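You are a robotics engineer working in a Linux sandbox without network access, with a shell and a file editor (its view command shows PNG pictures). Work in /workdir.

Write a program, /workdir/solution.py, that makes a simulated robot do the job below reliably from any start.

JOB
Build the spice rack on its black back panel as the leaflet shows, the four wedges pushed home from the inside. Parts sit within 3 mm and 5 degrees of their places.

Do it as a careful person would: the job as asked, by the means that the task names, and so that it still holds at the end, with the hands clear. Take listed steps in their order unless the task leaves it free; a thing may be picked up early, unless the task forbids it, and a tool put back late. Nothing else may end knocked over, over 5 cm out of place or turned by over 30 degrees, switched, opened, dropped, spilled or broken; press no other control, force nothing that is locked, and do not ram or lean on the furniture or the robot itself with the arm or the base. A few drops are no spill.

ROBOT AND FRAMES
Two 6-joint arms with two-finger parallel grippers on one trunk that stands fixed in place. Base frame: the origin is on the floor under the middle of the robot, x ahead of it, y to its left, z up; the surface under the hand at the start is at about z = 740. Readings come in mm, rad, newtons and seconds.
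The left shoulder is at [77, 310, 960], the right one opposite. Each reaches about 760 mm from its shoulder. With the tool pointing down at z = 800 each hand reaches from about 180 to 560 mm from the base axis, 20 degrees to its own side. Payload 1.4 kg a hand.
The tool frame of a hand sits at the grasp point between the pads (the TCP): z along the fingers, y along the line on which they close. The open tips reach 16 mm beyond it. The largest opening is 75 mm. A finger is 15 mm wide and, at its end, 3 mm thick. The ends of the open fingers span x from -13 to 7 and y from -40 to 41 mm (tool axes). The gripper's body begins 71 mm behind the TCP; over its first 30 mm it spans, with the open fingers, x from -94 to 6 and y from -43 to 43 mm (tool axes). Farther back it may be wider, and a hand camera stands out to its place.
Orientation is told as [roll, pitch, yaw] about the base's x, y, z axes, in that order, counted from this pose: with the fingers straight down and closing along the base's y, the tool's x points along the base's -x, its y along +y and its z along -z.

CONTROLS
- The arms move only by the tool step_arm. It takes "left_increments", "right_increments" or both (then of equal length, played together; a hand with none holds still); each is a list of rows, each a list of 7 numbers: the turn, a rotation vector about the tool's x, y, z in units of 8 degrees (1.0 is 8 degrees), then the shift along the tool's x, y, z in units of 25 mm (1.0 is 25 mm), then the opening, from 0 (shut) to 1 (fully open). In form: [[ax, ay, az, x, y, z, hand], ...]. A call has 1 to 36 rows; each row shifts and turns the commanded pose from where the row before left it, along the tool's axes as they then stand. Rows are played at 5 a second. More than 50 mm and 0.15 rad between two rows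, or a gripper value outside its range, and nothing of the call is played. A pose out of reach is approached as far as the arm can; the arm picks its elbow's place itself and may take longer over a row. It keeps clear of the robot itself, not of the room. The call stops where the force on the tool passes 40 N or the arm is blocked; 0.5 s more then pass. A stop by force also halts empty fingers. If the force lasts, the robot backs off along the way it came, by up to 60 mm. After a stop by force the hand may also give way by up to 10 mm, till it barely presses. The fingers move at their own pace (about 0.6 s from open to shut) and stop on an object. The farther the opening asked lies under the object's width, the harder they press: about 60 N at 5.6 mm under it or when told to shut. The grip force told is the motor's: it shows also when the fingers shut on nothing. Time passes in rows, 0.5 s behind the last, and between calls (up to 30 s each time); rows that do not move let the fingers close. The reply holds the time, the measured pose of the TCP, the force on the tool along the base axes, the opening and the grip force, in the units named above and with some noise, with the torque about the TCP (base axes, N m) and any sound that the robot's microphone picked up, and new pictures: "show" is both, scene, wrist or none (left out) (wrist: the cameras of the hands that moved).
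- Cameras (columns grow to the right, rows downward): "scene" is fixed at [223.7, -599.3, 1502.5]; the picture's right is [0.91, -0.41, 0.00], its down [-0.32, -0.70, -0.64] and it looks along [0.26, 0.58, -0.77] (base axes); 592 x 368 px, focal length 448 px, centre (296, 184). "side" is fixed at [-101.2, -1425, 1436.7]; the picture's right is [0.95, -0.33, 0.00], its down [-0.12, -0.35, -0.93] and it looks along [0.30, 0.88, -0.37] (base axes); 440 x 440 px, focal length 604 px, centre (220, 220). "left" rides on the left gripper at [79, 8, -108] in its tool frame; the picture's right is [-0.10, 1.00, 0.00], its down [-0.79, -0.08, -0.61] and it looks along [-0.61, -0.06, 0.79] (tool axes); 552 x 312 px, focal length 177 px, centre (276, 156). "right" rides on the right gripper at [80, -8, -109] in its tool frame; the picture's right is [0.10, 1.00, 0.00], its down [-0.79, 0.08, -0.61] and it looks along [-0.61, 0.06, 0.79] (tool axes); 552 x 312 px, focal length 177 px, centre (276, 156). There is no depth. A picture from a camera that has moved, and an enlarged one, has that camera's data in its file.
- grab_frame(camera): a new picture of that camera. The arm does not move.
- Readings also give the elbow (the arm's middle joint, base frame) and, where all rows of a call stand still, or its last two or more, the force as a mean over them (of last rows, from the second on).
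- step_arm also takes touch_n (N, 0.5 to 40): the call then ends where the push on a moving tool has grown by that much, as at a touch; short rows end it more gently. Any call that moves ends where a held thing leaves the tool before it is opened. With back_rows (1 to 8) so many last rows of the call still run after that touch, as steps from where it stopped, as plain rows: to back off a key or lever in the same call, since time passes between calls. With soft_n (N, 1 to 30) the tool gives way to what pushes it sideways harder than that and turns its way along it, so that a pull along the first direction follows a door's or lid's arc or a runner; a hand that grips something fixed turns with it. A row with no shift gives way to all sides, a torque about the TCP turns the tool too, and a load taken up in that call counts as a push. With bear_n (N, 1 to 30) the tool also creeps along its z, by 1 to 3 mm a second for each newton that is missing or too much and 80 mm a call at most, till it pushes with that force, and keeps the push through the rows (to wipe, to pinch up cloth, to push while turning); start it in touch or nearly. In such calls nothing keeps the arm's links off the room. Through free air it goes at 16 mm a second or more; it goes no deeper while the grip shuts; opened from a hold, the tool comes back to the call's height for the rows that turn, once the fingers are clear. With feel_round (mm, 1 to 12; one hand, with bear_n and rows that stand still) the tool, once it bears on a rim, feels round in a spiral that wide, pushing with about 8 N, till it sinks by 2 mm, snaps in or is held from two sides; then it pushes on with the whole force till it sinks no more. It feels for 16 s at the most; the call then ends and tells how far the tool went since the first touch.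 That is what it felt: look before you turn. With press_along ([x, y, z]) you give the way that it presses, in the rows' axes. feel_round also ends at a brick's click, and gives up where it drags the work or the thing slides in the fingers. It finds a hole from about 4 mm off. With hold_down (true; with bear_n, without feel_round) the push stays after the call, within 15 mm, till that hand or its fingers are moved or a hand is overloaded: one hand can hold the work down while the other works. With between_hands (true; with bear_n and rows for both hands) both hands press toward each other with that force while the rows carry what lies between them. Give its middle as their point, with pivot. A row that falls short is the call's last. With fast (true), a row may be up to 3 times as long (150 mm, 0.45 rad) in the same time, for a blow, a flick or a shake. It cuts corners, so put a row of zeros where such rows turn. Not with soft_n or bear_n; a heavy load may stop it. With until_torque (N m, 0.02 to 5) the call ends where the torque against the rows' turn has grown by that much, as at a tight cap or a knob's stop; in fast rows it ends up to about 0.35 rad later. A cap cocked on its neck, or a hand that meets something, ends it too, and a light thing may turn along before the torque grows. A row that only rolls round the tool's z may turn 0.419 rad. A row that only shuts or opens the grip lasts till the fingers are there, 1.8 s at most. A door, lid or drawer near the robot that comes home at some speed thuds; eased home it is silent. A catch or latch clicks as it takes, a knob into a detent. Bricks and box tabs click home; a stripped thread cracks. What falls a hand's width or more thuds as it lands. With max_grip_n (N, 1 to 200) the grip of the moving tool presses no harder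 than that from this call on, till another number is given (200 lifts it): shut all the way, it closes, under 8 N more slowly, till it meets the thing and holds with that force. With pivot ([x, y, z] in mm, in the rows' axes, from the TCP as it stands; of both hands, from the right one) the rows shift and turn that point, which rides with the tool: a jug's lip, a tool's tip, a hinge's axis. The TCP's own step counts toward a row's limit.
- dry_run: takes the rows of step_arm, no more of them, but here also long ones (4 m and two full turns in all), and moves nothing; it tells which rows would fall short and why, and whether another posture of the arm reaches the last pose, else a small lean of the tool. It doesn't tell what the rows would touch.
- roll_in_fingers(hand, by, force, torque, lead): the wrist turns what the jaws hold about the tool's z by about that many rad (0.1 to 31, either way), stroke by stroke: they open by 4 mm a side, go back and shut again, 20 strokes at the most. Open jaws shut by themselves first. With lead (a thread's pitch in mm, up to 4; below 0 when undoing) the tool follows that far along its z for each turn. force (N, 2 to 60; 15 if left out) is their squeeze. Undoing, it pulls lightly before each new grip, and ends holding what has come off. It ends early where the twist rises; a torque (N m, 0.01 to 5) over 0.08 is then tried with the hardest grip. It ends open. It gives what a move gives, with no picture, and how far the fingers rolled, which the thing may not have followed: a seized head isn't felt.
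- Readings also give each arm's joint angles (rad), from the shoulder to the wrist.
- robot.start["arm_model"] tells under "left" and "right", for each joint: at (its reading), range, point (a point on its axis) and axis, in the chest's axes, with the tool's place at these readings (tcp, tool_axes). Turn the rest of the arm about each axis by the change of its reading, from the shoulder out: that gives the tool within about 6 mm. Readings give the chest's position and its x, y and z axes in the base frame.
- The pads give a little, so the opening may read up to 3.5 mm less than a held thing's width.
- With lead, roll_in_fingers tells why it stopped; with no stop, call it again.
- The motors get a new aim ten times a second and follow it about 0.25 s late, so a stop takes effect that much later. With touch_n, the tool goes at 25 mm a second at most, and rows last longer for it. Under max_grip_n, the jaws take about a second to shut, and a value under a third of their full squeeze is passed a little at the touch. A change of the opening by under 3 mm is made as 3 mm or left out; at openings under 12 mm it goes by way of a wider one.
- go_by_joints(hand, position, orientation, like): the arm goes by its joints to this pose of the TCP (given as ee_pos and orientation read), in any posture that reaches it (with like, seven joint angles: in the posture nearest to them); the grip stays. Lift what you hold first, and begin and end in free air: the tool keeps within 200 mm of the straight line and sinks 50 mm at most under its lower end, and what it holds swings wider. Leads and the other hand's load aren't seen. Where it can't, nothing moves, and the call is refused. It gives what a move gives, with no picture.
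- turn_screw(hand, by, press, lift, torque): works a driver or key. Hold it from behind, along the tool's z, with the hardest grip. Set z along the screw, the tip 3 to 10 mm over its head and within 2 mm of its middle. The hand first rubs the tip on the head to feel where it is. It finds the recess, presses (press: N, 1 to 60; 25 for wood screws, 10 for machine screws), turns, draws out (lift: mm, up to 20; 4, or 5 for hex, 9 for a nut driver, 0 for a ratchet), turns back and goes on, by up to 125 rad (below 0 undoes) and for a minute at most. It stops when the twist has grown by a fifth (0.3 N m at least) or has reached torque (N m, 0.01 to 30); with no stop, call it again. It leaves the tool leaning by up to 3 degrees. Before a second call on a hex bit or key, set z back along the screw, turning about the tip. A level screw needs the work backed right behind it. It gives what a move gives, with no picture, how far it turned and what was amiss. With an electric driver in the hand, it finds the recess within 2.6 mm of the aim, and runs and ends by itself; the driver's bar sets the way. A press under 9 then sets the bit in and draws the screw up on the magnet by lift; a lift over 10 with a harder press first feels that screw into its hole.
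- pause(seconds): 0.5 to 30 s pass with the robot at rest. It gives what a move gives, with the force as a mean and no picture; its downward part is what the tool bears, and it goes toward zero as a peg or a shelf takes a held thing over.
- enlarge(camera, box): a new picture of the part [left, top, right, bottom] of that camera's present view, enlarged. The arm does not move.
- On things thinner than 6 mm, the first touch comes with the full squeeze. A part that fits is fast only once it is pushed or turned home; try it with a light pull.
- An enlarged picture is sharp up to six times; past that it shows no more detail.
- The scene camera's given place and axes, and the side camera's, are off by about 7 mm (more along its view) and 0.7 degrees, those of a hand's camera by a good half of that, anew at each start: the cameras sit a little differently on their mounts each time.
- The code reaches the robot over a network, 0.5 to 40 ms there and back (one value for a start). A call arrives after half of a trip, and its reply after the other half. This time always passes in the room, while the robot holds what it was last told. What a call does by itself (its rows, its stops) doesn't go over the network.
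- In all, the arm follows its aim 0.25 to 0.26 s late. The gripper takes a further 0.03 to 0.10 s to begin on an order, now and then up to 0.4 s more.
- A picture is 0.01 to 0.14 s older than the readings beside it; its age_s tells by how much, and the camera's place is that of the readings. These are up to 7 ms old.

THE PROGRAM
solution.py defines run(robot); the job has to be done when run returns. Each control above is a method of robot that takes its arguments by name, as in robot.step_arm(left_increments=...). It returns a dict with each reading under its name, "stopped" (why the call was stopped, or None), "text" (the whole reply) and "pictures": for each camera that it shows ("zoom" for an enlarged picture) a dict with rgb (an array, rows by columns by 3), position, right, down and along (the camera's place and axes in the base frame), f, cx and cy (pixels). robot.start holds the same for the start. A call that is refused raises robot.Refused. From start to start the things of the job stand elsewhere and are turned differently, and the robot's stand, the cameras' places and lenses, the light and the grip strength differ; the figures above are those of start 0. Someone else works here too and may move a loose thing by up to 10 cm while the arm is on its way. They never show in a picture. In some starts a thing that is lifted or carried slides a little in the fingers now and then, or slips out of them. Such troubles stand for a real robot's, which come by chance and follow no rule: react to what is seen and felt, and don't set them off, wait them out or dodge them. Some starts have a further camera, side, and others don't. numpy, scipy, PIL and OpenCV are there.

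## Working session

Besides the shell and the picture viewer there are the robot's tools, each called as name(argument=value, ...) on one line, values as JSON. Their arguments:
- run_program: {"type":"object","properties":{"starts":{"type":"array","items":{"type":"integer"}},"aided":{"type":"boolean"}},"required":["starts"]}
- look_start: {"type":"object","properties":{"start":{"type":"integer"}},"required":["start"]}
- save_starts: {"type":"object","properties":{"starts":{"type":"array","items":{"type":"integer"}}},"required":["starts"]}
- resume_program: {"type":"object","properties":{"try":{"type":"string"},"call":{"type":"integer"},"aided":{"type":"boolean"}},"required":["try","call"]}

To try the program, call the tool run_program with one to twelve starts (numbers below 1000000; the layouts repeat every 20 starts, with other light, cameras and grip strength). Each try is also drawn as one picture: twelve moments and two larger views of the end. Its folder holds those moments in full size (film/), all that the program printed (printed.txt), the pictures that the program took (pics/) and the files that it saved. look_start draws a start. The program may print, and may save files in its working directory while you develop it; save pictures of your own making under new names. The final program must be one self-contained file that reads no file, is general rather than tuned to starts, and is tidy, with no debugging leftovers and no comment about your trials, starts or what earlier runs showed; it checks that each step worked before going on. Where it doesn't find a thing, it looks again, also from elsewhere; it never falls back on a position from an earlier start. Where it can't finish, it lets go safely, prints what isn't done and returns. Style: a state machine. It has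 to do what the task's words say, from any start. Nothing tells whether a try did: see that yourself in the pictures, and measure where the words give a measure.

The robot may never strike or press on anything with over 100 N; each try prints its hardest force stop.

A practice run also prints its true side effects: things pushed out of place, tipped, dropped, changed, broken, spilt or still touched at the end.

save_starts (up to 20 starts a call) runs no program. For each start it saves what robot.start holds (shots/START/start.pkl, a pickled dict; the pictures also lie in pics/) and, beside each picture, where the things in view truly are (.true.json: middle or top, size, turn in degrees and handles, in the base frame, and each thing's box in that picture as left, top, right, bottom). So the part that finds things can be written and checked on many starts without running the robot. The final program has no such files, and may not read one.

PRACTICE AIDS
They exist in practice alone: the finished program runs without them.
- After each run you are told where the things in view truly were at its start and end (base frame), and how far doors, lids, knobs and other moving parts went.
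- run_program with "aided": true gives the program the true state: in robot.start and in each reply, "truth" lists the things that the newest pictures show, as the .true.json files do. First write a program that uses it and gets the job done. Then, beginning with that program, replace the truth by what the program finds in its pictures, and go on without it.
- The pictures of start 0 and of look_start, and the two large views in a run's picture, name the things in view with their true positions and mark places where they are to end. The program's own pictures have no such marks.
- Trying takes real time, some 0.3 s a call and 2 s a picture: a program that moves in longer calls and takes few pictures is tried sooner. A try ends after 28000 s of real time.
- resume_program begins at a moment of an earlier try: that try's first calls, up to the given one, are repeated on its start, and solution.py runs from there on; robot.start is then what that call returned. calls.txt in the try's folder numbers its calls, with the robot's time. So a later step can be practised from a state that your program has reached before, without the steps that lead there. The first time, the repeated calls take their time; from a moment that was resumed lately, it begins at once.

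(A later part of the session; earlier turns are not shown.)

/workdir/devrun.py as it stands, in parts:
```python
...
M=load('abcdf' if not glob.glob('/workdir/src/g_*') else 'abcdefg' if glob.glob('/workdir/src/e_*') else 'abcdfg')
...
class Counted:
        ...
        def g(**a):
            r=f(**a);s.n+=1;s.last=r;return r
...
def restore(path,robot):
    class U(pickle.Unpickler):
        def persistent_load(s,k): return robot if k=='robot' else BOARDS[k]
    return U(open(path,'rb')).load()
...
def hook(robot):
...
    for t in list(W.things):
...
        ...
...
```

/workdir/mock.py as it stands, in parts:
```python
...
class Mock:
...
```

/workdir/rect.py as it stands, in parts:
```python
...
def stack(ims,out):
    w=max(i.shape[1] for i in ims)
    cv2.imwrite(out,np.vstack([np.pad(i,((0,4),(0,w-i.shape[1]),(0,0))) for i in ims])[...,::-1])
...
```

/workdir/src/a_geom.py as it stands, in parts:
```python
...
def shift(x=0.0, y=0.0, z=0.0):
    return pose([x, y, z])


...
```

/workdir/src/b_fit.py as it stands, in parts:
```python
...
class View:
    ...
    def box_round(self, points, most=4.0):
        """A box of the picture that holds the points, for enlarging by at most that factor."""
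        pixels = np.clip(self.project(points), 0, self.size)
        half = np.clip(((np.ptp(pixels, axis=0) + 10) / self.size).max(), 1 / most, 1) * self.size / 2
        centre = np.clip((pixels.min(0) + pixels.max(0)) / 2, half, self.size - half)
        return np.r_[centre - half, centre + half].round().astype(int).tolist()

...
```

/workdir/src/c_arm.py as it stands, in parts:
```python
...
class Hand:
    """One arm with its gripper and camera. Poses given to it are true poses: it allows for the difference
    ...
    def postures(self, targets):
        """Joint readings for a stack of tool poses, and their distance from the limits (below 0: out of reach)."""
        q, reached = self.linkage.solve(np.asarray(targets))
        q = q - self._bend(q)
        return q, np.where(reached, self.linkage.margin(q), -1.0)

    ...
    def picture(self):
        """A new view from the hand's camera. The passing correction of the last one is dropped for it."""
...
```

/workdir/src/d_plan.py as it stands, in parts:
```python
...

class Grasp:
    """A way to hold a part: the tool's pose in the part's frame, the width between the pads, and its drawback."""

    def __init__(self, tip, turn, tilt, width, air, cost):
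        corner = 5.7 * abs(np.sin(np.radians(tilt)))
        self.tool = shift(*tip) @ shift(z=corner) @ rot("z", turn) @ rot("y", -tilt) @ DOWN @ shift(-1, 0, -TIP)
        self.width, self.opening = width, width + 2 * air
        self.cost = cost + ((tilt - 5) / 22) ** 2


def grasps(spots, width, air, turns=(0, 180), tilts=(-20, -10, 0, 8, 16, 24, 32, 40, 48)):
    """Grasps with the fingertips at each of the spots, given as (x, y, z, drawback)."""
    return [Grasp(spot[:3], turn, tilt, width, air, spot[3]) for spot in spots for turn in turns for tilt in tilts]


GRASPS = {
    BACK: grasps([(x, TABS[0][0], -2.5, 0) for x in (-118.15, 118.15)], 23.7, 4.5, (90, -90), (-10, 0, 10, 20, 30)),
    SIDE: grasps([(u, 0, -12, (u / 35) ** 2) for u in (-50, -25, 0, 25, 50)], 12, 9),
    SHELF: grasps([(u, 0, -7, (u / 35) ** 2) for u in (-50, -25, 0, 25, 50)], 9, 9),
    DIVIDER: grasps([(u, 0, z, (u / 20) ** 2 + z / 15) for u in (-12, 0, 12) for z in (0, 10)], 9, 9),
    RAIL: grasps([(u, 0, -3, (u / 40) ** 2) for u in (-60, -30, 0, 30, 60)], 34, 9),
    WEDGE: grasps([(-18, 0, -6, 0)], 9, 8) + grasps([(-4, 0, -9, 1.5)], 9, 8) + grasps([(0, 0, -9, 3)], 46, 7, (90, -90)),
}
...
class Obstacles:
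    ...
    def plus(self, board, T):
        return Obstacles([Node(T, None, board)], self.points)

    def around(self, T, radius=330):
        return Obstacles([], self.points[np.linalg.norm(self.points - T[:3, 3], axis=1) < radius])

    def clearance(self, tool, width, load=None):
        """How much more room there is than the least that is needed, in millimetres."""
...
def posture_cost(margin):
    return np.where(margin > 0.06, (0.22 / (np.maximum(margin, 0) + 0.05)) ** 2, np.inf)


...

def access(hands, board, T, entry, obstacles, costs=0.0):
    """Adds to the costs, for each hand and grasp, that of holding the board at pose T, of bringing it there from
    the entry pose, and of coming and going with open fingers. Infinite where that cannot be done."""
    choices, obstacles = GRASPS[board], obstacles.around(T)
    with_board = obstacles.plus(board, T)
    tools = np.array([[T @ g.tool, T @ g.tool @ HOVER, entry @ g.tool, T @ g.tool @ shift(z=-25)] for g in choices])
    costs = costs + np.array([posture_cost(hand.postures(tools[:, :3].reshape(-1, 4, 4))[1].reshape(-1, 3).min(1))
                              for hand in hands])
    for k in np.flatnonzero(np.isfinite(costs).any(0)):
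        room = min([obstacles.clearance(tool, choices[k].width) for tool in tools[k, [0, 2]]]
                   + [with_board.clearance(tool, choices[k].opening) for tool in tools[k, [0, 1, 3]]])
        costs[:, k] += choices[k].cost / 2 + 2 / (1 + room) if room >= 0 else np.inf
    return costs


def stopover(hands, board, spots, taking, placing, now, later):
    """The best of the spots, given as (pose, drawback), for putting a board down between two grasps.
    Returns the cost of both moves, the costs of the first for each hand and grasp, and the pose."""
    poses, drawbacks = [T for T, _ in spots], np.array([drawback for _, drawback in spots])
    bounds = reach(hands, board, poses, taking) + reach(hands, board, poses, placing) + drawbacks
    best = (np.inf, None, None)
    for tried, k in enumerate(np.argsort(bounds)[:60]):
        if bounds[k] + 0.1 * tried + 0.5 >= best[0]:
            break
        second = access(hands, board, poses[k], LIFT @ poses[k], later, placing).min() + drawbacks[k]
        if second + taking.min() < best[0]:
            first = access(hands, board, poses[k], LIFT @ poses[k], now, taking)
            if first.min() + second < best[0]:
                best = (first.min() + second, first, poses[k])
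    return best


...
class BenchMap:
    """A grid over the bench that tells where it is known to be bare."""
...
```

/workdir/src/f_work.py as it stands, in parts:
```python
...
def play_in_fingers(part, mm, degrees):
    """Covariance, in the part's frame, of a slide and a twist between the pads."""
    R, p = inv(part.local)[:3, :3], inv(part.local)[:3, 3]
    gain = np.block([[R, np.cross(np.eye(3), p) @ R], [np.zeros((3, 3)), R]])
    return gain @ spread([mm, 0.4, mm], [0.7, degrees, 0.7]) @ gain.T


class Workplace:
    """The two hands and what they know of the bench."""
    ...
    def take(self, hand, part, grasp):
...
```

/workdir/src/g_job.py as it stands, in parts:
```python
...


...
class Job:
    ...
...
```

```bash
        view = hand.close_up(view.box_round(apply(hand.pose, block((8, -10), (-48, 48), (16, -12))), 3), masked=False)
        fit = FingerFit(hand, view).step([view], 8, 30, 200).loosen(8).step([view], 8, 8)
        if fit.found[fit.fingers] > 0.5:
            self.belief.absorb(fit)
        else:
            fit.undo()
        self.belief.forget(fit.fingers)
        return fit.found[fit.fingers] > 0.5

    def look(self, hand, targets, close_ups=()):
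        """Fits the targets to the hand's picture and to close-ups of some points. Returns those that it saw."""
        views = [hand.picture()]
        targets = list(targets)
        while targets:
            fit = Fit(self.belief, targets, self.things, views)
            fit.step(views[:1], 8, 30, 120).loosen(8).step(views[:1], 6, 10)
            if len(views) == 1:
                views += [hand.close_up(views[0].box_round(points())) for points in close_ups]
            fit.loosen(4).step(views, 8, 10).loosen(2).step(views, 8, 5)
            missing = [t for t in targets if fit.count[t] >= 8 and fit.found[t] < self.SEEN]
            if not missing:
                self.belief.absorb(fit)
                hand.keep_correction()
                return [t for t in targets if fit.count[t] >= 8]
            fit.undo()
            targets.remove(min(missing, key=fit.found.get))
        return []

    @staticmethod
    def near_tips(part, tool, size=30):
        """The points for a close-up of where the fingers meet a part."""
        return lambda: apply(part.world @ tool, block((-size, size), (-size, size), (-10, 20)))

    # -- moving

    def travel(self, hand, target):
        """Brings the tool to a pose, round the things on the bench."""
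        load = hand.held and Solid(apply(hand.held.local, hand.held.board.corners()), 2)
        goal = hand.postures([target])[0][0]
        hand.follow(find_route(hand, goal, self.obstacles(), load))
        hand.settle(target, 2.0, 0.8)

    def park(self, hand):
        rest = shift(290, hand.side * 370, 990) @ rot("z", hand.side * 10) @ DOWN
        if gap(hand.pose, rest)[0] > 20:
            hand.follow(find_route(hand, hand.postures([rest])[0][0], self.obstacles(), None))

    def make_way_for(self, hand):
        self.park(self.hands[hand is self.hands[0]])

    # -- taking and letting go

    def close_on(self, hand, part, grasp):
        """Closes the hand on a part, looking at it on the way."""
        self.make_way_for(hand)
        hand.opening = grasp.opening
        self.travel(hand, part.world @ grasp.tool @ HOVER)
        for height in (28, 0):
            self.belief.widen(part, on_bench(1.5, 1.5))
            if part not in self.look(hand, [part], [self.near_tips(part, grasp.tool)]):
                raise Setback(f"a {NAMES[part.board]} is not where it was")
            hand.glide(part.world @ grasp.tool @ shift(z=-height))
            hand.settle(part.world @ grasp.tool @ shift(z=-height))
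        hand.grip(0)
        hand.grasp = grasp
        if not hand.is_holding():
            self.open_and_leave(hand)
            raise Setback(f"the fingers missed a {NAMES[part.board]}")

    def take(self, hand, part, grasp):
        """Grips a part and lifts it."""
        self.close_on(hand, part, grasp)
        hand.held = part
        part.attach(hand.frame)
        twist = to_vector(inv(grasp.tool) @ inv(part.local)) * [1, 0, 1, 0, 1, 0]
        part.local = inv(grasp.tool @ from_vector(twist))
        self.belief.put(part, play_in_fingers(part, 1.5, 1.5))
        self.carry(hand, LIFT @ part.world, speed=50)

    def carry(self, hand, *targets, **options):
        """Moves the held part along straight lines through poses."""
        hand.glide(*[T @ inv(hand.held.local) for T in targets], **options)

    def hold_at(self, hand, target, mm=0.8, degrees=0.4):
        self.carry(hand, target)
        hand.settle(target @ inv(hand.held.local), mm, degrees)

    def bring(self, hand, target, company, close_ups):
        """Carries the held part to a pose, and looks how it sits in the fingers and what lies below."""
        part = hand.held
        self.travel(hand, target @ inv(part.local))
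        self.belief.widen(part, play_in_fingers(part, 2.5, 3))
        seen = self.look(hand, [part] + company, close_ups)
        if part not in seen or not hand.is_holding():
            raise Setback(f"a {NAMES[part.board]} has slipped")
        return seen

    def put_down(self, hand, T):
        part = hand.held
        company, close_up = self.parts_near(T, 120), self.near_tips(part, hand.grasp.tool)
        self.bring(hand, LIFT @ T, company, [close_up])
        self.hold_at(hand, shift(z=4) @ T, 1.2, 0.7)
        self.carry(hand, T, speed=20, pushes=[(np.array([0, 0, -1.5]), T[:3, 3])])
        self.let_go(hand, levelled(part.world, T[2, 3]), None, on_bench(2, 3))
        if part not in self.look(hand, [part] + company, [close_up]):
            raise Setback(f"a {NAMES[part.board]} did not stay where it was put")

    def let_go(self, hand, local, parent, cov):
        part, hand.held = hand.held, None
        part.local, part.parent = local, parent
        self.belief.put(part, cov)
        self.open_and_leave(hand)

    def open_and_leave(self, hand):
        hand.aim = hand.read
        hand.grip(hand.grasp.opening)
        hand.glide(hand.pose @ HOVER)
E
cat > src/g_job.py <<'E'


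# ---------------------------------------------------------------- the joints of the rack

class Fitting:
    """How a part is worked into its place, in the axes of that place. A leading point of the part goes in first,
    with the part tilted; a push to the side then finds the wall of the hole, and the part is straightened.
    Each stroke is the leading point's offset from its place, the part's tilt, the force, and the share of that
    force which the leading point bears. The whole can be mirrored."""

    def __init__(self, entry, way, lead, mirrors, hover, strokes):
        self.entry, self.way, self.lead = shift(*entry), np.array(way, float), np.array(lead, float)
        self.mirrors = [np.array(m, float) for m in mirrors]
        self.hover, self.strokes = hover, strokes

    def pose(self, mirror, offset, tilt):
        """The part's pose relative to its place."""
        R = (rot("x", tilt[0]) @ rot("y", tilt[1]) @ rot("z", tilt[2]))[:3, :3] * np.outer(mirror, mirror)
        return pose((self.lead + offset) * mirror, R) @ shift(*(-self.lead * mirror))

    def push(self, mirror, place, T, force, share):
        """The force and the point where it acts, in the base frame, with the part at pose T."""
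        middle = self.way * (self.lead @ self.way)
        return place[:3, :3] @ (force * mirror), apply(T, (middle + share * (self.lead - middle)) * mirror)


def halving_joint(half_span, entry):
    return Fitting((0, 0, entry), (0, 0, -1), (half_span, 0, -30), [(1, 1, 1), (-1, 1, 1)], (0, 0, 68), [
        ((0, 0, 64), (0, 0, 0), (0, 0, 0), 0),
        ((0, 0, 35), (0, 0, 0), (0, 0, -1), 0),
        ((0, 0, 22), (0, 0, 0), (0, 0, -3), 0),
        ((0, 0, 0), (0, 0, 0), (0, 0, -7), 0)])


FITTINGS = {
    SIDE: Fitting((0, 0, 35), (0, 0, -1), (-60, 6, -49), [(1, 1, 1), (1, -1, 1)], (0, 0, 24), [
        ((2.5, -2.5, 15.5), (-8, -3, -0.5), (0, 0, 0), 0),
        ((2.5, -2.5, 10.1), (-8, -3, -0.5), (0, 0, -2), 0.8),
        ((0, 0, 9), (-8, -3, -0.5), (-1.2, 2.3, -2), 0.8),
        ((0, 0, 6.5), (-4.5, -1, 0), (-0.4, 2.3, -4), 0.2),
        ((0, 0, 4.5), (-2, 0, 0), (0, 1.2, -6), 0),
        ((0, 0, 0), (0, 0, 0), (0, 0, -9), 0)]),
    SHELF: halving_joint(SIDE_X, 98),
    DIVIDER: halving_joint(45, 76),
    RAIL: Fitting((0, 0, 42), (0, 0, -1), (SIDE_X, 0, -4.5), [(1, 1, 1), (-1, 1, 1)], (0, 0, 34), [
        ((2.5, 0, 31.5), (0, 4, 0), (0, 0, 0), 0),
        ((2.5, 0, 25.5), (0, 4, 0), (0, 0, -1.2), 1),
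        ((0, 0, 24), (0, 4, 0), (-1.5, 0, -1.2), 1),
        ((0, 0, 20), (0, 2.5, 0), (-0.5, 0, -1.2), 1),
        ((0, 0, 14), (0, 1, 0), (0, 0, -2), 0),
        ((0, 0, 0), (0, 0, 0), (0, 0, -6), 0)]),
    WEDGE: Fitting((-38, 0, 22), (1, 0, 0), (23, 4.5, -11), [(1, 1, 1), (1, -1, 1)], (-37, 0, 5), [
        ((-35, -2.5, 1.2), (0, 0, -12), (0, 0, 0), 0),
        ((-28.6, -2.5, 1.2), (0, 0, -12), (1.2, 0, 0), 0),
        ((-27.5, 0, 1.2), (0, 0, -12), (1.2, 1.2, 0), 0),
        ((-25, 0, 1), (0, 0, -4), (1.5, 0.8, 0), 0),
        ((-17, 0, 0.5), (0, 0, 0), (1.5, 0, 0), 0),
        ((0, 0, 0), (0, 0, 0), (2.5, 0, 0), 0)]),
}


class Slot:
    """A place on the back panel, the ways round that a part may sit in it, and the part that sits there."""

    def __init__(self, board, place, turns=(0,)):
        self.board, self.part = board, None
        self.places = [place @ rot("z", turn) for turn in turns]


def leaflet_order():
    return ([Slot(SIDE, shift(x, 0, 43.5) @ rot("z", 90)) for x in (-SIDE_X, SIDE_X)]
            + [Slot(SHELF, shift(0, y, 36), (0, 180)) for y in SHELF_Y]
            + [Slot(DIVIDER, shift(0, np.mean(SHELF_Y), 36), (90, -90))]
            + [Slot(RAIL, shift(0, y, 70.5), (0, 180)) for y in RAIL_Y]
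            + [Slot(WEDGE, rot("z", turn) @ shift(SIDE_X + 1, way * y, 86)) for turn, way in ((0, 1), (180, -1)) for y in RAIL_Y])


class Errand:
    """One move of one part with one grasp: into a slot, given the place in it, or else to a pose on the bench."""

    def __init__(self, cost, hands, costs, part, target, slot=None):
        row, column = np.unravel_index(costs.argmin(), costs.shape)
        self.cost, self.hand, self.grasp = cost, hands[row], GRASPS[part.board][column]
        self.part, self.target, self.slot = part, target, slot


# ---------------------------------------------------------------- the job

class Job:
    """The state machine. Each state does one step and returns the next state."""

    RACK_X = 415.0
    REGRASP_COST = 2.0

    def __init__(self, robot):
        self.work = Workplace(robot)
        self.hands, self.belief = self.work.hands, self.work.belief
        self.slots, self.back, self.errand = leaflet_order(), None, None

    def run(self, state):
        while state:
            try:
                state = state()
            except Setback as setback:
                print("Setback:", setback)
                state = None

    # -- what is where

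    def mounted(self):
        return [slot.part for slot in self.slots if slot.part]

    def loose(self, *boards):
        return [t for t in self.work.standing(*self.mounted()) if t.board in boards]

    def open_slots(self):
        """The slots that the leaflet's present step has still to fill."""
        empty = [slot for slot in self.slots if not slot.part]
        return [slot for slot in empty if slot.board is empty[0].board]

    def building_site(self):
        """Where the back panel should lie so that both hands reach every joint."""
        T = self.back.world
        square = 90 * np.sign(yaw_of(T))
        fixed = self.work.obstacles(self.back, *self.mounted(), *self.loose(RAIL, WEDGE))
        near_enough = abs(T[0, 3] - self.RACK_X) < 22 and abs(yaw_of(T) - square) < 10 and fixed.room_for(BACK, T) > 6
        if near_enough or self.mounted():
            return T
        sites = [shift(self.RACK_X, y, T[2, 3]) @ rot("z", square) for y in range(-120, 121, 4)]
        return max(sites, key=lambda S: min(fixed.room_for(BACK, S), 40) - 0.05 * abs(S[1, 3]))

    def way_to(self, site):
        """Poses for the back panel on its way to the site, turning early or late as the holders allow."""
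        T, fixed = self.back.world, self.work.obstacles(self.back, *self.loose(RAIL, WEDGE))
        steps, turn = np.linspace(0, 1, 13), wrap(yaw_of(site) - yaw_of(T))
        ways = [[shift(*(T[:3, 3] + s * (site - T)[:3, 3])) @ rot("z", yaw_of(T) + turn * s ** power) for s in steps]
                for power in (1, 0.5, 2)]
        return max(ways, key=lambda way: sum(min(fixed.room_for(BACK, S), 10) for S in way))

    def rack_before(self, board, site):
        """The rack as it will stand at the site when the turn of this kind of part has come."""
        earlier = itertools.takewhile(lambda slot: slot.board is not board, self.slots)
        return [Node(site, None, BACK)] + [Node(site @ s.places[0], None, s.board) for s in earlier]

    # -- choosing what to do

    def placing_costs(self, slots, site, obstacles):
        """For each way of filling one of the slots: the slot, the place, and the costs for each hand and grasp."""
        return [(slot, place, access(self.hands, slot.board, site @ place, site @ place @ FITTINGS[slot.board].entry, obstacles))
                for slot in slots for place in slot.places]

    def taking_costs(self, part, obstacles):
        return access(self.hands, part.board, part.world, LIFT @ part.world, obstacles)

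    def spots_for(self, part, keep_free=()):
        """Where a part can be put down: on the bench, or on the back panel while no shelf is on it."""
        spots = self.work.bench.spots(part.board, self.work.standing(part) + list(keep_free))
        if part.board is SIDE:
            obstacles = self.work.obstacles(part)
            poses = [self.back.world @ shift(x, 0, 55) @ rot("z", yaw) for x in (-20, 0, 20) for yaw in range(0, 360, 15)]
            spots += [(T, 0.5) for T in poses if obstacles.room_for(SIDE, T) > 25]
        return spots

    def clearing_errand(self, site, way):
        """The move of a rail or wedge that is in the back panel's way, or that the rack would put out of reach."""
        swept = [Node(T, None, BACK) for T in way]
        for part in self.loose(RAIL, WEDGE):
            neighbours = [t for t in self.work.standing(part, self.back) if t.board in FIXTURES + (part.board,)]
            rack = self.rack_before(part.board, site)
            later = Obstacles(neighbours + rack, self.work.clutter)
            in_the_way = min(Obstacles([part]).room_for(BACK, T) for T in way) < 10 and site is not self.back.world
            if not in_the_way and self.taking_costs(part, later).min() < 7:
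                continue
            now = self.work.obstacles(part)
            slots = [slot for slot in self.slots if slot.board is part.board]
            placing = np.min([costs for _, _, costs in self.placing_costs(slots, site, Obstacles(rack))], axis=0)
            cost, costs, T = stopover(self.hands, part.board, self.spots_for(part, swept), self.taking_costs(part, now),
                                      placing, now, later)
            if T is not None:
                return Errand(cost, self.hands, costs, part, T)
        return None

    def building_errand(self):
        """The easiest move that brings the leaflet's present step forward."""
        slots = self.open_slots()
        parts = self.loose(slots[0].board)
        ways = self.placing_costs(slots, self.back.world, self.work.obstacles())
        taking = {part: self.taking_costs(part, self.work.obstacles(part)) for part in parts}
        errands = [Errand((taking[part] + placing).min(), self.hands, taking[part] + placing, part, place, slot)
                   for part in parts for slot, place, placing in ways]
        placing = np.min([costs for _, _, costs in ways], axis=0)
        for part in sorted(parts, key=lambda p: taking[p].min()):
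            if taking[part].min() + placing.min() + self.REGRASP_COST + 3 < min(e.cost for e in errands):
                others = self.work.obstacles(part)
                cost, costs, T = stopover(self.hands, part.board, self.spots_for(part), taking[part], placing, others, others)
                if T is not None:
                    errands.append(Errand(cost + self.REGRASP_COST, self.hands, costs, part, T))
        best = min(errands, key=lambda e: e.cost, default=None)
        if best is None or not np.isfinite(best.cost):
            raise Setback(f"no {NAMES[slots[0].board]} can be reached")
        return best

    # -- states

    def choose(self):
        if not self.open_slots():
            return None
        if not self.mounted():
            site = self.building_site()
            self.errand = self.clearing_errand(site, self.way_to(site))
            if self.errand:
                return self.pick_up
            if site is not self.back.world:
                return self.draw_back_near
        self.errand = self.building_errand()
        return self.pick_up

    def draw_back_near(self):
        """Pinches the back panel between a slot and its edge and slides it to the building site."""
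        back, site = self.back, self.building_site()
        obstacles, costs = self.work.obstacles(back), 0.0
        for T in self.way_to(site)[::6]:
            costs = access(self.hands, BACK, T, T, obstacles, costs)
        if not np.isfinite(costs.min()):
            raise Setback("the back panel cannot be reached")
        errand = Errand(0, self.hands, costs, back, site)
        hand, grasp = errand.hand, errand.grasp
        self.work.close_on(hand, back, grasp)
        for _ in range(7):
            distance, angle = gap(back.world, site)
            if distance < 8 and angle < 3:
                break
            T = self.way_to(site)[int(np.ceil(12 * min(1, 45 / distance, 9 / (angle + 0.01))))]
            step = (T - back.world)[:3, 3]
            hand.glide(T @ grasp.tool, speed=50, pushes=[(2.0 * step / max(np.linalg.norm(step), 10), T[:3, 3])])
            back.local = levelled(hand.pose @ inv(grasp.tool), site[2, 3])
            self.belief.put(back, on_bench(5, 3))
            if back not in self.work.look(hand, [back]):
                break
        self.work.open_and_leave(hand)
        self.belief.widen(back, on_bench(2, 1.5))
        if back not in self.work.look(hand, [back]):
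            raise Setback("the back panel is not where it was drawn to")
        return self.choose

    def pick_up(self):
        errand = self.errand
        self.work.take(errand.hand, errand.part, errand.grasp)
        return self.line_up if errand.slot else self.put_down

    def put_down(self):
        self.work.put_down(self.errand.hand, self.errand.target)
        return self.choose

    def place(self):
        return self.back.world @ self.errand.target

    def joint_close_ups(self):
        """Close-ups of the two ends of the errand's part, with what lies under them."""
        part = self.errand.part
        if part.board is WEDGE:
            return [lambda: apply(self.place(), block((-62, 10), (-20, 20), (-11, 16)))]
        x, z = part.board.size[0] / 2, part.board.size[2] / 2
        return [lambda way=way: np.vstack([apply(T, block((0.15 * way * x, way * x), (-25, 25), [h]))
                                           for T, h in ((part.world, z), (part.world, -z - 12))]) for way in (-1, 1)]

    def line_up(self):
        """Holds the part just before its place and looks at both."""
        hand, part = self.errand.hand, self.errand.part
        fitting, rack = FITTINGS[part.board], [self.back] + self.mounted()
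        self.belief.widen(self.back, on_bench(1.0, 0.5))
        if not set(rack) & set(self.work.bring(hand, self.place() @ fitting.entry, rack, [])):
            raise Setback("the rack is not where it was")
        self.work.hold_at(hand, self.place() @ shift(*fitting.hover), 1.5, 0.6)
        self.belief.widen(part, play_in_fingers(part, 0.7, 0.7))
        if part not in self.work.look(hand, [part] + rack, self.joint_close_ups()):
            raise Setback(f"a {NAMES[part.board]} has slipped")
        return self.insert

    def mirrors(self):
        """The ways of tilting the part, the one that leaves the arm most room first."""
        hand, part = self.errand.hand, self.errand.part
        fitting, obstacles = FITTINGS[part.board], self.work.obstacles()

        def ease(mirror):
            tool = self.place() @ fitting.pose(mirror, *fitting.strokes[1][:2]) @ inv(part.local)
            return min(hand.postures([tool])[1][0], 0.3) + min(obstacles.clearance(tool, hand.width), 3) / 10
        return sorted(fitting.mirrors, key=ease, reverse=True)

    def lag(self, T):
        """How far the held part is behind pose T on its way in."""
        part = self.errand.part
        behind = apply(T, part.board.corners()) - apply(part.world, part.board.corners())
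        return (behind @ T[:3, :3] @ FITTINGS[part.board].way).max()

    def insert(self):
        hand, part, place = self.errand.hand, self.errand.part, self.place()
        fitting, mirror = FITTINGS[part.board], self.mirrors()[0]
        across = [axis for axis in np.eye(3) if not axis @ fitting.way]
        self.work.hold_at(hand, place @ fitting.pose(mirror, *fitting.strokes[0][:2]))
        for offset, tilt, force, share in fitting.strokes[1:]:
            T = place @ fitting.pose(mirror, offset, tilt)
            self.work.carry(hand, T, speed=30, pushes=[fitting.push(mirror, place, T, force, share)])
            for shake in (0.7, 1.4):
                if self.lag(T) > 3.5:
                    forces = [force + shake * size * axis for axis in across for size in (1, 1, -1, -1, 0)]
                    self.work.carry(hand, *[T] * len(forces), pushes=[fitting.push(mirror, place, T, f, share) for f in forces])
            if self.lag(T) > 5:
                raise Setback(f"a {NAMES[part.board]} does not go in")
        return self.release

    def release(self):
        """Lets the part go and looks whether it sits in its place."""
        errand = self.errand
        hand, part = errand.hand, errand.part
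        self.work.carry(hand, self.place())
        self.work.let_go(hand, errand.target, self.back, spread(1.5, 1.0))
        errand.slot.part = part
        self.belief.widen(self.back, on_bench(3, 1.5))
        if part not in self.work.look(hand, [self.back] + self.mounted(), self.joint_close_ups()):
            raise Setback(f"a {NAMES[part.board]} is not in its place")
        print("off by", np.round(to_vector(inv(errand.target) @ part.local) * [1, 1, 1, 57, 57, 57], 1))
        part.local = errand.target
        self.belief.put(part, spread(0.25, 0.15))
        return self.choose
E
python - <<'E'
def sub(f,a,b):
    s=open(f).read();assert s.count(a)==1,(f,a,s.count(a));open(f,'w').write(s.replace(a,b))
sub('/workdir/src/c_arm.py','        self.held = None\n','        self.held = self.grasp = None\n')
sub('/workdir/src/c_arm.py','    def keep_correction(self):','''    def is_holding(self):
        return -4 < self.width - self.grasp.width < 2

    def keep_correction(self):''')
E
cat >> devrun.py <<'E'
def seed_fixtures(W,s):
    for t in list(W.things):
        if t.board in(SIDE,SHELF,DIVIDER): W.add_holder(t)
    xh=[t for t in W.things if t.board is SIDE][0].world[0,3]
    lf=[t for t in start_truth(s) if t['name']=='leaflet']
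    c,yaw=(lf[0]['centre'],lf[0]['yaw']) if lf else ((xh+284,-20),-93)
    W.add(LEAFLET,shift(c[0],c[1],740)@rot('z',yaw)@shift(y=-97)@rot('x',-27)@shift(z=148.5))
    b=W.bench;b.bare=(b.cells[...,0]>xh-265)&(b.cells[...,0]<xh+200)&(b.cells[...,1]>-440)&(b.cells[...,1]<390)
STATES=('choose','draw_back_near','pick_up','put_down','line_up','insert','release')
def gname(e): 
    g=e.grasp;T=g.tool;return '%s %s u%.0f turn%.0f tilt%.0f'%(e.hand.name,name(e.part),(T@[1,0,16,1])[0],yaw_of(T@DOWN),np.degrees(np.arcsin(T[2,0])))
def trace(robot,states=None,keep=True,strokes=True):
    def wrap_(n):
        f=getattr(Job,n)
        def g(self):
            if keep and n in('choose','insert','line_up'): 
                with open(os.devnull,'w') as nul:
                    o=sys.stdout;sys.stdout=nul;save(self,robot,n);sys.stdout=o
            t=time.time();c=robot.n
            if n not in('choose',): print(f'{n} c{c}')
            r=f(self)
            if n=='choose':
                e=self.errand
                print(f'choose c{c} {time.time()-t:.0f}s ->',r and r.__name__,*((gname(e),'cost %.1f'%e.cost,'from',fmt(e.part.world),'SLOT' if e.slot else 'to',fmt(e.target)) if e and r and r.__name__=='pick_up' else ()))
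            return r
        g.__name__=n;setattr(Job,n,g)
    for n in states or STATES: wrap_(n)
    if strokes:
        car=Workplace.carry
        def carry(W,hand,*T,**k):
            car(W,hand,*T,**k)
            if k.get('pushes'): print('   stroke',len(T),fmt(inv(T[-1])@hand.held.world),'Fz',hand.force[2],'w',hand.width)
        Workplace.carry=carry
E
cat > plan_all.py <<'E'
from devrun import *
class R:
    def __init__(s,n): s.start=pickle.load(open(f'/workdir/shots/{n%20}/start.pkl','rb'))
for s in map(int,sys.argv[1:]):
    J=Job(R(s));W=J.work;seed_truth(W,s,0,0);seed_fixtures(W,s);J.back=[t for t in W.things if t.board is BACK][0];out=[];t0=time.time()
    try:
        for k in range(32):
            st=J.choose()
            if st is None: break
            if st.__name__=='draw_back_near':
                site=J.building_site();ob=W.obstacles(J.back);c=0
                for T in J.way_to(site)[::6]: c=access(J.hands,BACK,T,T,ob,c)
                out.append('PULL%.0f(%.1f,room %.0f)'%(site[1,3],c.min(),min(ob.room_for(BACK,T) for T in J.way_to(site))));J.back.local=site;continue
            e=J.errand
            out.append('%s%s%s%.0f'%(e.hand.name[0].upper(),name(e.part)[:2],'' if e.slot else '>(%d,%d,%d)'%(*e.target[:2,3],yaw_of(e.target)),e.cost)+('t%.0f'%np.degrees(np.arcsin(e.grasp.tool[2,0]))))
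            if e.slot: e.part.local,e.part.parent=e.target,J.back;e.slot.part=e.part
            else: e.part.local=e.target
    except Setback as x: out.append('FAIL '+str(x))
    print(s,'%.0fs'%(time.time()-t0),' '.join(out),flush=True)
E
(OMP_NUM_THREADS=1 python plan_all.py 0 1 2 3 4 5 6 7 8 9 > /tmp/p1.txt 2>&1 &  OMP_NUM_THREADS=1 python plan_all.py 10 11 12 13 14 15 16 17 18 19 > /tmp/p2.txt 2>&1; wait); cat /tmp/p1.txt /tmp/p2.txt
```

```text
0 24s Lra>(396,340,180)2t-8 Rra>(388,-396,180)3t-8 PULL-28(1.9,room 16) Lsi1t-8 Lsi2t-24 Rsh3t-8 Rsh3t-8 Ldi1t-8 Rra1t-8 Lra2t-16 Rwe2t-24 Lwe2t-24 Lwe>(288,-200,119)6t-32 Rwe1t-8 FAIL no wedge can be reached
1 27s Lra>(440,308,0)2t-8 Rra>(272,40,-90)3t-8 PULL-80(1.9,room -0) Lsi1t-8 Rsi3t-32 Rsh3t-8 Rsh3t-8 Ldi1t-16 Rra1t-8 Lra2t-24 Rwe1t-0 Lwe1t-8 Rwe1t-8 FAIL no wedge can be reached
2 28s Lra>(544,348,0)3t-8 Rra>(272,-40,89)3t-8 PULL-28(2.6,room 11) Lsi>(304,224,-105)4t-8 Lsi1t-8 Lsi>(415,-48,-45)5t-16 Rsi2t-16 Rsh3t-8 Rsh3t-16 Ldi1t-16 Rra1t-8 Lra2t-16 Rwe1t-0 Lwe1t-0 Rwe2t-0 Lwe>(360,200,-90)6t-32 Lwe2t-8
3 16s PULL-28(1.9,room 14) Lsi1t-8 Lsi2t-24 Rsh3t-8 Rsh3t-8 Ldi1t-8 Rra1t-8 Rra2t-16 Lwe1t-0 Rwe2t-24 Lwe6t-24 Rwe6t-24
4 31s Rra>(528,-360,180)2t-8 Rra>(304,-280,105)4t-0 Rwe>(272,-96,-90)2t-8 PULL-28(1.9,room 17) Lsi1t-8 Lsi2t-24 Rsh3t-8 Rsh3t-8 Ldi1t-8 Rra1t-8 Rra2t-8 Rwe1t-0 Lwe1t-8 Lwe3t-32 FAIL no wedge can be reached
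5 44s Lra>(396,340,180)2t-8 Rra>(392,-392,180)3t-8 Rwe>(304,156,180)8t-40 PULL-28(2.1,room 15) Lsi>(272,-40,-90)4t-8 Rsi1t-16 Lsi>(272,-40,-90)5t-8 Rsi1t-16 Rsh3t-8 Rsh3t-16 Ldi1t-16 Rra1t-8 Lra2t-16 Lwe1t-0 Rwe1t-8 Lwe7t-40 Lwe>(288,-200,-59)9t-40 Rwe1t-8
6 23s Lra>(248,116,-90)2t-8 PULL-28(1.9,room 11) Lsi1t-8 Lsi2t-24 Rsh3t-8 Rsh3t-8 Ldi1t-8 Rra1t-8 Rra2t-16 Lwe2t-8 Lwe2t-24 Rwe2t-16 Lwe3t-8
7 17s Lra>(272,120,89)3t-8 PULL-28(1.9,room 16) Lsi1t-8 Lsi2t-24 Rsh3t-8 Rsh3t-8 Ldi1t-8 Rra2t-8 Lra2t-24 Lwe1t-8 Lwe2t-24 Rwe2t-24 Rwe5t-8
8 25s Lra>(468,340,0)3t-8 Rra>(272,-40,-90)3t-8 PULL-28(1.9,room 20) Lsi1t-8 Lsi2t-24 Rsh3t-8 Rsh3t-8 Ldi1t-8 Lra1t-8 Rra2t-16 Rwe1t-8 Lwe1t-8 Rwe2t-24 Lwe>(280,-200,89)10t-32 Rwe2t-0
9 26s Rra>(384,-400,180)3t-8 Rra>(272,-200,-90)3t-0 PULL-28(1.9,room 26) Lsi1t-8 Lsi2t-24 Rsh3t-8 Rsh3t-8 Ldi1t-8 Rra1t-8 Rra2t-16 Rwe1t-8 Lwe1t-8 Lwe4t-40 Rwe6t-24
10 15s PULL-24(1.8,room 20) Lsi1t-8 Lsi2t-24 Rsh3t-8 Rsh3t-8 Ldi1t-8 Rra1t-8 Lra2t-16 Rwe1t-0 Lwe1t-8 Rwe1t-8 Lwe2t-8
11 21s Lra>(440,344,180)3t-8 Rra>(272,40,-90)3t-8 PULL-80(1.9,room 20) Lsi1t-8 Rsi3t-32 Rsh3t-8 Rsh3t-8 Ldi1t-16 Rra1t-8 Lra2t-24 Rwe1t-0 Lwe2t-8 Lwe5t-48 Rwe5t-24
12 24s Lra>(340,240,59)3t-8 Rra>(304,-280,105)3t-0 PULL-28(1.9,room 14) Lsi1t-8 Lsi2t-24 Rsh3t-8 Rsh3t-8 Ldi1t-8 Rra1t-8 Lra2t-16 Lwe1t-8 Rwe1t-8 Rwe2t-24 Lwe>(272,-40,-90)7t-16 Rwe1t-8
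13 26s Lra>(340,240,59)3t-8 Rra>(392,-392,180)3t-0 Rwe>(304,-324,180)2t-8 PULL-28(1.9,room 21) Lsi1t-8 Lsi2t-24 Rsh3t-8 Rsh3t-8 Ldi1t-8 Rra1t-8 Lra2t-16 Rwe1t-0 Rwe2t-24 Lwe3t-32 Lwe>(300,152,29)8t-40 Rwe2t-24
14 24s Lra>(248,68,89)2t-8 PULL-28(1.9,room 22) Lsi1t-8 Lsi2t-24 Rsh3t-8 Rsh3t-8 Ldi1t-8 Rra1t-8 Rra2t-8 Lwe1t-8 Lwe2t-8 Rwe5t-0 Lwe>(280,-200,150)7t-40 Rwe1t-8
15 18s Rra>(408,-356,180)2t-8 PULL-28(1.9,room -1) Lsi1t-8 Lsi2t-24 Rsh3t-8 Rsh3t-8 Ldi1t-8 Rra1t-8 Rra2t-16 Lwe1t-8 Lwe2t-24 Rwe2t-24 Rwe3t-0
16 23s Lra>(496,340,0)2t-8 Rra>(336,-296,119)3t-0 PULL-28(1.9,room 23) Lsi1t-8 Lsi2t-24 Rsh3t-8 Rsh3t-8 Ldi1t-8 Rra1t-8 Lra2t-16 Lwe1t-0 Rwe1t-0 Rwe2t-24 Lwe4t-32
17 19s PULL-28(1.9,room 16) Lsi1t-8 Lsi2t-24 Rsh3t-8 Rsh3t-8 Ldi1t-8 Rra1t-8 Rra2t-16 Rwe1t-0 Lwe1t-8 Rwe1t-8 Lwe2t-8
18 35s Lra>(352,228,59)3t-8 Rra>(272,-120,-90)3t-8 PULL-80(1.9,room 15) Lsi1t-8 Rsi3t-32 Rsh3t-8 Rsh3t-8 Ldi1t-16 Lra2t-8 Rra2t-8 Rwe1t-0 Lwe2t-8 Lwe>(272,-120,-90)6t-32 Rwe1t-8 FAIL no wedge can be reached
19 20s Lra>(272,80,89)3t-8 Rra>(304,-280,105)3t-8 PULL-28(1.9,room 13) Lsi1t-8 Lsi2t-24 Rsh3t-8 Rsh3t-8 Ldi1t-8 Rra1t-8 Lra2t-24 Rwe1t-0 Lwe1t-0 Rwe2t-24 Lwe4t-32
```

```bash
cd /workdir && cat > ed.py <<'E'
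def sub(f,a,b,n=1):
    f='/workdir/src/'+[x for x in __import__('os').listdir('/workdir/src') if x.startswith(f+'_')][0] if len(f)==1 else f
    s=open(f).read();assert s.count(a)==n,(f,a,s.count(a));open(f,'w').write(s.replace(a,b))
def between(f,a,b,new):
    """replace from the start of a up to (not including) b"""
    f='/workdir/src/'+[x for x in __import__('os').listdir('/workdir/src') if x.startswith(f+'_')][0] if len(f)==1 else f
    s=open(f).read();assert s.count(a)==1,(f,a,s.count(a));i=s.index(a);j=s.index(b,i+1) if b else len(s);open(f,'w').write(s[:i]+new+s[j:])
E
python - <<'E'
from ed import *
between('d','class Grasp:','GRASPS = {','''class Grasp:
    """A way to hold a part: the tool's pose in the part's frame, the width between the pads, and its drawback.
    With a slew the hand comes at an angle, and the closing fingers turn the part into line."""

    def __init__(self, tip, turn, tilt, slew, width, air, cost):
        corner = 5.7 * abs(np.sin(np.radians(tilt)))
        self.tool, self.approach = [shift(*tip) @ shift(z=corner) @ rot("z", heading) @ rot("y", -tilt) @ DOWN
                                    @ shift(-1, 0, -TIP) for heading in (turn, turn + slew)]
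        self.width, self.opening = width, width + 2 * air + 30 * abs(np.tan(np.radians(slew)))
        self.slew, self.cost = slew, cost + ((tilt - 5) / 22) ** 2


def grasps(spots, width, air, turns=(0, 180), tilts=(-20, -10, 0, 8, 16, 24, 32, 38, 44), slews=(0,)):
    """Grasps with the fingertips at each of the spots, given as (x, y, z, drawback)."""
    return [Grasp(spot[:3], turn, tilt, slew, width, air, spot[3])
            for spot, turn, tilt, slew in itertools.product(spots, turns, tilts, slews)]


''')
sub('d','''    WEDGE: grasps([(-18, 0, -6, 0)], 9, 8) + grasps([(-4, 0, -9, 1.5)], 9, 8) + grasps([(0, 0, -9, 3)], 46, 7, (90, -90)),''',
'''    WEDGE: (grasps([(-18, 0, -6, 0), (-4, 0, -9, 1.5)], 9, 8) + grasps([(0, 0, -9, 4)], 46, 7, (90, -90))
            + grasps([(-15, 0, -6, 0.5)], 9, 8, tilts=(24, 32, 38, 44), slews=(-48, -32, -16, 16, 32, 48))),''')
between('d','def access(','def stopover(','''def access(hands, board, T, obstacles, costs=0.0, entry=None):
    """Adds to the costs, for each hand and grasp, that of taking the board from pose T or, given the entry pose,
    of bringing it there; with the coming and going of the open fingers. Infinite where that cannot be done."""
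    choices, obstacles = GRASPS[board], obstacles.around(T)
    with_board = obstacles.plus(board, T)
    held = np.array([g.approach if entry is None else g.tool for g in choices])
    tools = np.stack([T @ held, T @ held @ HOVER, (LIFT @ T if entry is None else entry) @ held, T @ held @ shift(z=-25)], 1)
    costs = costs + np.array([posture_cost(hand.postures(tools[:, :3].reshape(-1, 4, 4))[1].reshape(-1, 3).min(1))
                              for hand in hands])
    for k in np.flatnonzero(np.isfinite(costs).any(0)):
        grasp = choices[k]
        room = min([obstacles.clearance(tool, grasp.width) for tool in tools[k, [0, 2]]]
                   + [with_board.clearance(tool, grasp.opening) for tool in tools[k, [0, 1, 3]]])
        costs[:, k] += grasp.cost / 2 + 2 / (1 + room) + (entry is None) * (grasp.slew / 25) ** 2 if room >= 0 else np.inf
    return costs


''')
sub('d','access(hands, board, poses[k], LIFT @ poses[k], later, placing)','access(hands, board, poses[k], later, placing)')
sub('d','access(hands, board, poses[k], LIFT @ poses[k], now, taking)','access(hands, board, poses[k], now, taking, LIFT @ poses[k])')
between('g','        return [(slot, place, access(','    def spots_for','''        board = slots[0].board
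        fine_work = np.array([grasp.cost for grasp in GRASPS[board]])
        return [(slot, place, access(self.hands, board, site @ place, obstacles, fine_work, site @ place @ FITTINGS[board].entry))
                for slot in slots for place in slot.places]

    def taking_costs(self, part, obstacles):
        return access(self.hands, part.board, part.world, obstacles)

''')
sub('g','access(self.hands, BACK, T, T, obstacles, costs)','access(self.hands, BACK, T, obstacles, costs, T)')
sub('g','abs(T[0, 3] - self.RACK_X) < 22 and','-45 < T[0, 3] - self.RACK_X < 22 and')
sub('g','+ self.REGRASP_COST + 3 < min','+ self.REGRASP_COST + 2 < min')
s=open('src/f_work.py').read()
i=s.index('    def close_on');j=s.index('    def take(')
s=s[:i]+s[i:j].replace('grasp.tool','grasp.approach')+s[j:]
s=s.replace('inv(grasp.tool) @ inv(part.local)) *','inv(grasp.approach) @ inv(part.local)) *').replace('play_in_fingers(part, 1.5, 1.5))','play_in_fingers(part, 1.5 + abs(grasp.slew) / 10, 1.5))')
open('src/f_work.py','w').write(s)
sub('plan_all.py','access(J.hands,BACK,T,T,ob,c)','access(J.hands,BACK,T,ob,c,T)')
sub('plan_all.py',"('t%.0f'%np.degrees(np.arcsin(e.grasp.tool[2,0])))","('t%.0f'%-np.degrees(np.arcsin(e.grasp.tool[2,0])))+('s%d'%e.grasp.slew if e.grasp.slew else '')")
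sub('devrun.py',"np.degrees(np.arcsin(T[2,0])))","-np.degrees(np.arcsin(T[2,0])))+(' slew%d'%g.slew if g.slew else '')")
E
(OMP_NUM_THREADS=1 python plan_all.py 0 1 2 3 4 5 6 7 8 9 > /tmp/p1.txt 2>&1 &  OMP_NUM_THREADS=1 python plan_all.py 10 11 12 13 14 15 16 17 18 19 > /tmp/p2.txt 2>&1; wait); cat /tmp/p1.txt /tmp/p2.txt | sed -E 's/Rsh.*di[0-9]+t[0-9]+//'
```

```text
0 35s Lra>(396,340,180)3t8 Rra>(388,-396,180)3t8 PULL-28(1.9,room 16) Lsi1t8 Lsi3t24  Rra2t8 Lra3t16 Rwe3t24 Lwe3t24 Lwe>(288,-200,119)6t32 Rwe1t8 Rwe8t38s-16
1 33s Lra>(408,308,0)3t8 Rra>(272,120,-90)3t8 PULL-80(1.9,room -0) Lsi1t8 Lsi>(415,-60,-14)5t16 Rsi1t8  Rra2t8 Lra2t8 Rwe1t0 Lwe1t8 Rwe1t8 Lwe>(360,120,29)9t38 Rwe3t24
2 30s Lra>(544,348,0)3t8 Rra>(272,-40,89)3t8 PULL-28(2.6,room 11) Lsi>(304,224,75)4t8 Lsi1t8 Lsi>(415,-48,-45)5t16 Rsi3t16  Rra1t8 Lra2t16 Rwe1t0 Lwe1t8 Rwe2t0 Lwe>(360,200,-90)6t32 Lwe2t8
3 24s PULL-28(1.9,room 14) Lsi1t8 Lsi3t24  Rra2t8 Rra2t16 Lwe1t0 Rwe3t24 Rwe>(244,-120,119)5t16 Rwe1t0 Lwe>(252,104,-149)5t24 Rwe1t8
4 32s Rra>(528,-360,180)3t8 Rra>(304,-280,105)4t0 Rwe>(272,-96,-90)2t8 PULL-28(1.9,room 17) Lsi1t8 Lsi3t24  Rra2t8 Rra2t16 Rwe1t0 Lwe1t8 Lwe5t32 Rwe>(300,152,-149)7t32s16 Lwe2t8
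5 37s Lra>(396,340,180)3t8 Rra>(392,-392,180)3t8 PULL-28(2.1,room 15) Lsi>(272,-40,-90)4t8 Rsi1t8 Lsi>(320,192,59)5t8 Lsi1t8  Rra1t8 Lra2t8 Rwe1t8 Lwe6t38 Lwe>(360,176,-90)9t44s-16 Lwe2t0 Rwe>(292,200,59)12t44s-48 Lwe1t8
6 26s Lra>(248,116,-90)3t8 PULL-28(1.9,room 11) Lsi1t8 Lsi3t24  Rra2t8 Rra2t16 Lwe2t8 Rwe2t8 Lwe3t8 Lwe5t32
7 28s Lra>(272,120,89)4t8 PULL-28(1.9,room 16) Lsi1t8 Lsi3t24  Rra2t16 Lra4t16 Lwe1t8 Lwe2t8 Rwe>(360,-280,89)4t8 Rwe1t0 Rwe>(360,-280,89)5t8 Rwe1t8
8 26s Lra>(468,340,0)4t8 Rra>(304,-280,105)4t8 PULL-28(1.9,room 20) Lsi1t8 Lsi3t24  Lra2t8 Rra2t16 Rwe1t8 Lwe1t8 Rwe3t24 Lwe>(300,-200,150)10t44s32 Rwe1t8
9 24s Rra>(384,-400,180)4t8 Rra>(272,-200,-90)4t0 PULL-28(1.9,room 26) Lsi1t8 Lsi3t24  Rra2t8 Rra2t16 Rwe1t8 Lwe1t8 Lwe6t38 Rwe8t32s-32
10 18s Lsi1t8 Lsi2t16  Rra2t8 Lra2t8 Rwe1t0 Lwe1t8 Rwe1t8 Lwe2t8
11 39s Lra>(392,344,180)3t8 Rra>(272,120,-90)3t8 PULL-80(1.9,room 20) Lsi1t8 Lsi>(415,-60,-14)5t16 Rsi1t8  Rra2t8 Lra2t8 Rwe1t8 Lwe2t8 Lwe>(284,112,-90)4t8 Rwe1t8 Rwe>(360,-360,-59)7t-10 Rwe3t24
12 28s Lra>(340,240,59)3t8 Rra>(304,-280,105)4t0 PULL-28(1.9,room 14) Lsi1t8 Lsi3t24  Rra2t8 Lra3t16 Lwe1t8 Rwe1t8 Rwe3t24 Lwe>(272,-40,-90)7t16 Rwe1t8
13 31s Lra>(340,240,59)3t8 Rra>(392,-392,180)3t0 Rwe>(304,-324,180)2t8 PULL-28(1.9,room 21) Lsi1t8 Lsi3t24  Rra2t8 Lra3t16 Rwe1t0 Rwe3t24 Lwe5t32 Lwe>(360,200,-90)8t32s16 Lwe2t8
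14 28s Lra>(248,68,89)3t8 PULL-28(1.9,room 22) Lsi1t8 Lsi3t24  Rra2t8 Rra2t16 Lwe1t8 Lwe2t8 Rwe>(280,-200,-59)4t0 Rwe1t0 Lwe>(280,-200,150)7t38 Rwe1t8
15 18s Rra>(408,-356,180)3t8 PULL-28(1.9,room -1) Lsi1t8 Lsi3t24  Rra2t8 Rra3t16 Lwe1t8 Rwe3t0 Rwe3t24 Lwe5t32
16 24s Lra>(496,340,0)3t8 Rra>(336,-296,119)4t0 PULL-28(1.9,room 23) Lsi1t8 Lsi3t24  Rra2t8 Lra3t16 Lwe1t8 Rwe1t0 Rwe2t0 Lwe>(292,160,-120)5t0 Lwe2t8
17 20s PULL-28(1.9,room 16) Lsi1t8 Lsi3t24  Rra2t8 Rra3t16 Rwe1t0 Lwe1t8 Rwe1t8 Lwe2t8
18 43s Lra>(352,228,59)3t8 Rra>(272,-40,-90)4t8 PULL-80(1.9,room 15) Lsi1t8 Lsi>(415,-60,-14)5t16 Rsi1t8  Rra2t16 Lra2t8 Rwe1t0 Lwe2t8 Lwe>(272,-120,-90)6t32 Rwe1t8 FAIL no wedge can be reached
19 25s Lra>(272,80,89)4t8 Rra>(304,-280,105)4t8 PULL-28(1.9,room 13) Lsi1t8 Lsi3t24  Rra2t8 Rra3t16 Rwe1t8 Lwe1t0 Rwe3t24 Lwe5t32
```

```bash
cd /workdir && cat > solution.py <<'E'
import sys;sys.path.insert(0,'/workdir')
from devrun import *
def run(robot):
    robot=Counted(robot,45);hook(robot);trace(robot)
    W=restore('/workdir/runs/013_start0/state_45.pkl',robot)
    W.bench,W.clutter=BenchMap(),np.zeros((0,3))
    for h in W.hands: h.grasp=None
    seed_fixtures(W,0)
    J=Job.__new__(Job);J.work=W;J.hands,J.belief=W.hands,W.belief;J.slots=leaflet_order();J.errand=None
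    J.back=[t for t in W.things if t.board is BACK][0]
    J.run(J.choose)
E
cat > /tmp/mk.py <<'E'
import sys;sys.path.insert(0,'/workdir')
from mock import *
import runpy
os.makedirs('/tmp/m/start0',exist_ok=True);os.chdir('/tmp/m/start0')
m=Mock(0);m.widths=lambda h:0
W=restore('/workdir/runs/013_start0/state_45.pkl',m)
for h in W.hands: m.C[h.name]=h.aim.copy()
def look(W,hand,targets,close_ups=(),**k):
    v=hand.picture();[v.box_round(c()) for c in close_ups];return list(targets)
M.Workplace.look=look;M.Hand.is_holding=lambda s:True
runpy.run_path('/workdir/solution.py')['run'](m);print(m.t)
E
python /tmp/mk.py 2>&1 | grep -v stroke | tail -30
```

```text
choose c120 0s -> pick_up left side u-25 turn0 tilt24 cost 3.7 from (497.1 152.6 794.9 | -0.1 -0.1 -0.3) SLOT (100.0 0.0 43.5 | 0.0 0.0 90.0)
pick_up c120
line_up c127
insert c131
release c137
off by [0. 0. 0. 0. 0. 0.]
choose c141 2s -> pick_up right shelf u-50 turn0 tilt8 cost 4.8 from (495.5 -273.2 776.0 | -0.0 -0.0 -0.2) SLOT (0.0 -75.0 36.0 | 0.0 0.0 180.0)
pick_up c141
line_up c149
insert c153
release c157
off by [0. 0. 0. 0. 0. 0.]
choose c161 1s -> pick_up right shelf u-50 turn0 tilt8 cost 5.0 from (495.6 -218.0 776.0 | -0.0 -0.0 -0.2) SLOT (0.0 15.0 36.0 | 0.0 0.0 180.0)
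pick_up c161
line_up c168
insert c172
release c176
off by [0. 0. 0. 0. 0. 0.]
choose c180 1s -> pick_up left divider u0 turn0 tilt8 cost 1.0 from (497.4 262.4 776.0 | 0.0 -0.0 -0.3) SLOT (0.0 -30.0 36.0 | 0.0 0.0 90.0)
pick_up c180
line_up c188
insert c192
release c196
off by [0. 0. 0. 0. 0. 0.]
choose c200 2s -> pick_up right rail u30 turn180 tilt8 cost 1.9 from (387.3 -395.7 744.5 | 0.0 0.0 -180.0) SLOT (0.0 -32.0 70.5 | 0.0 0.0 0.0)
pick_up c200
line_up c208
insert c212
Setback: a rail does not go in
188.49999999999997
```

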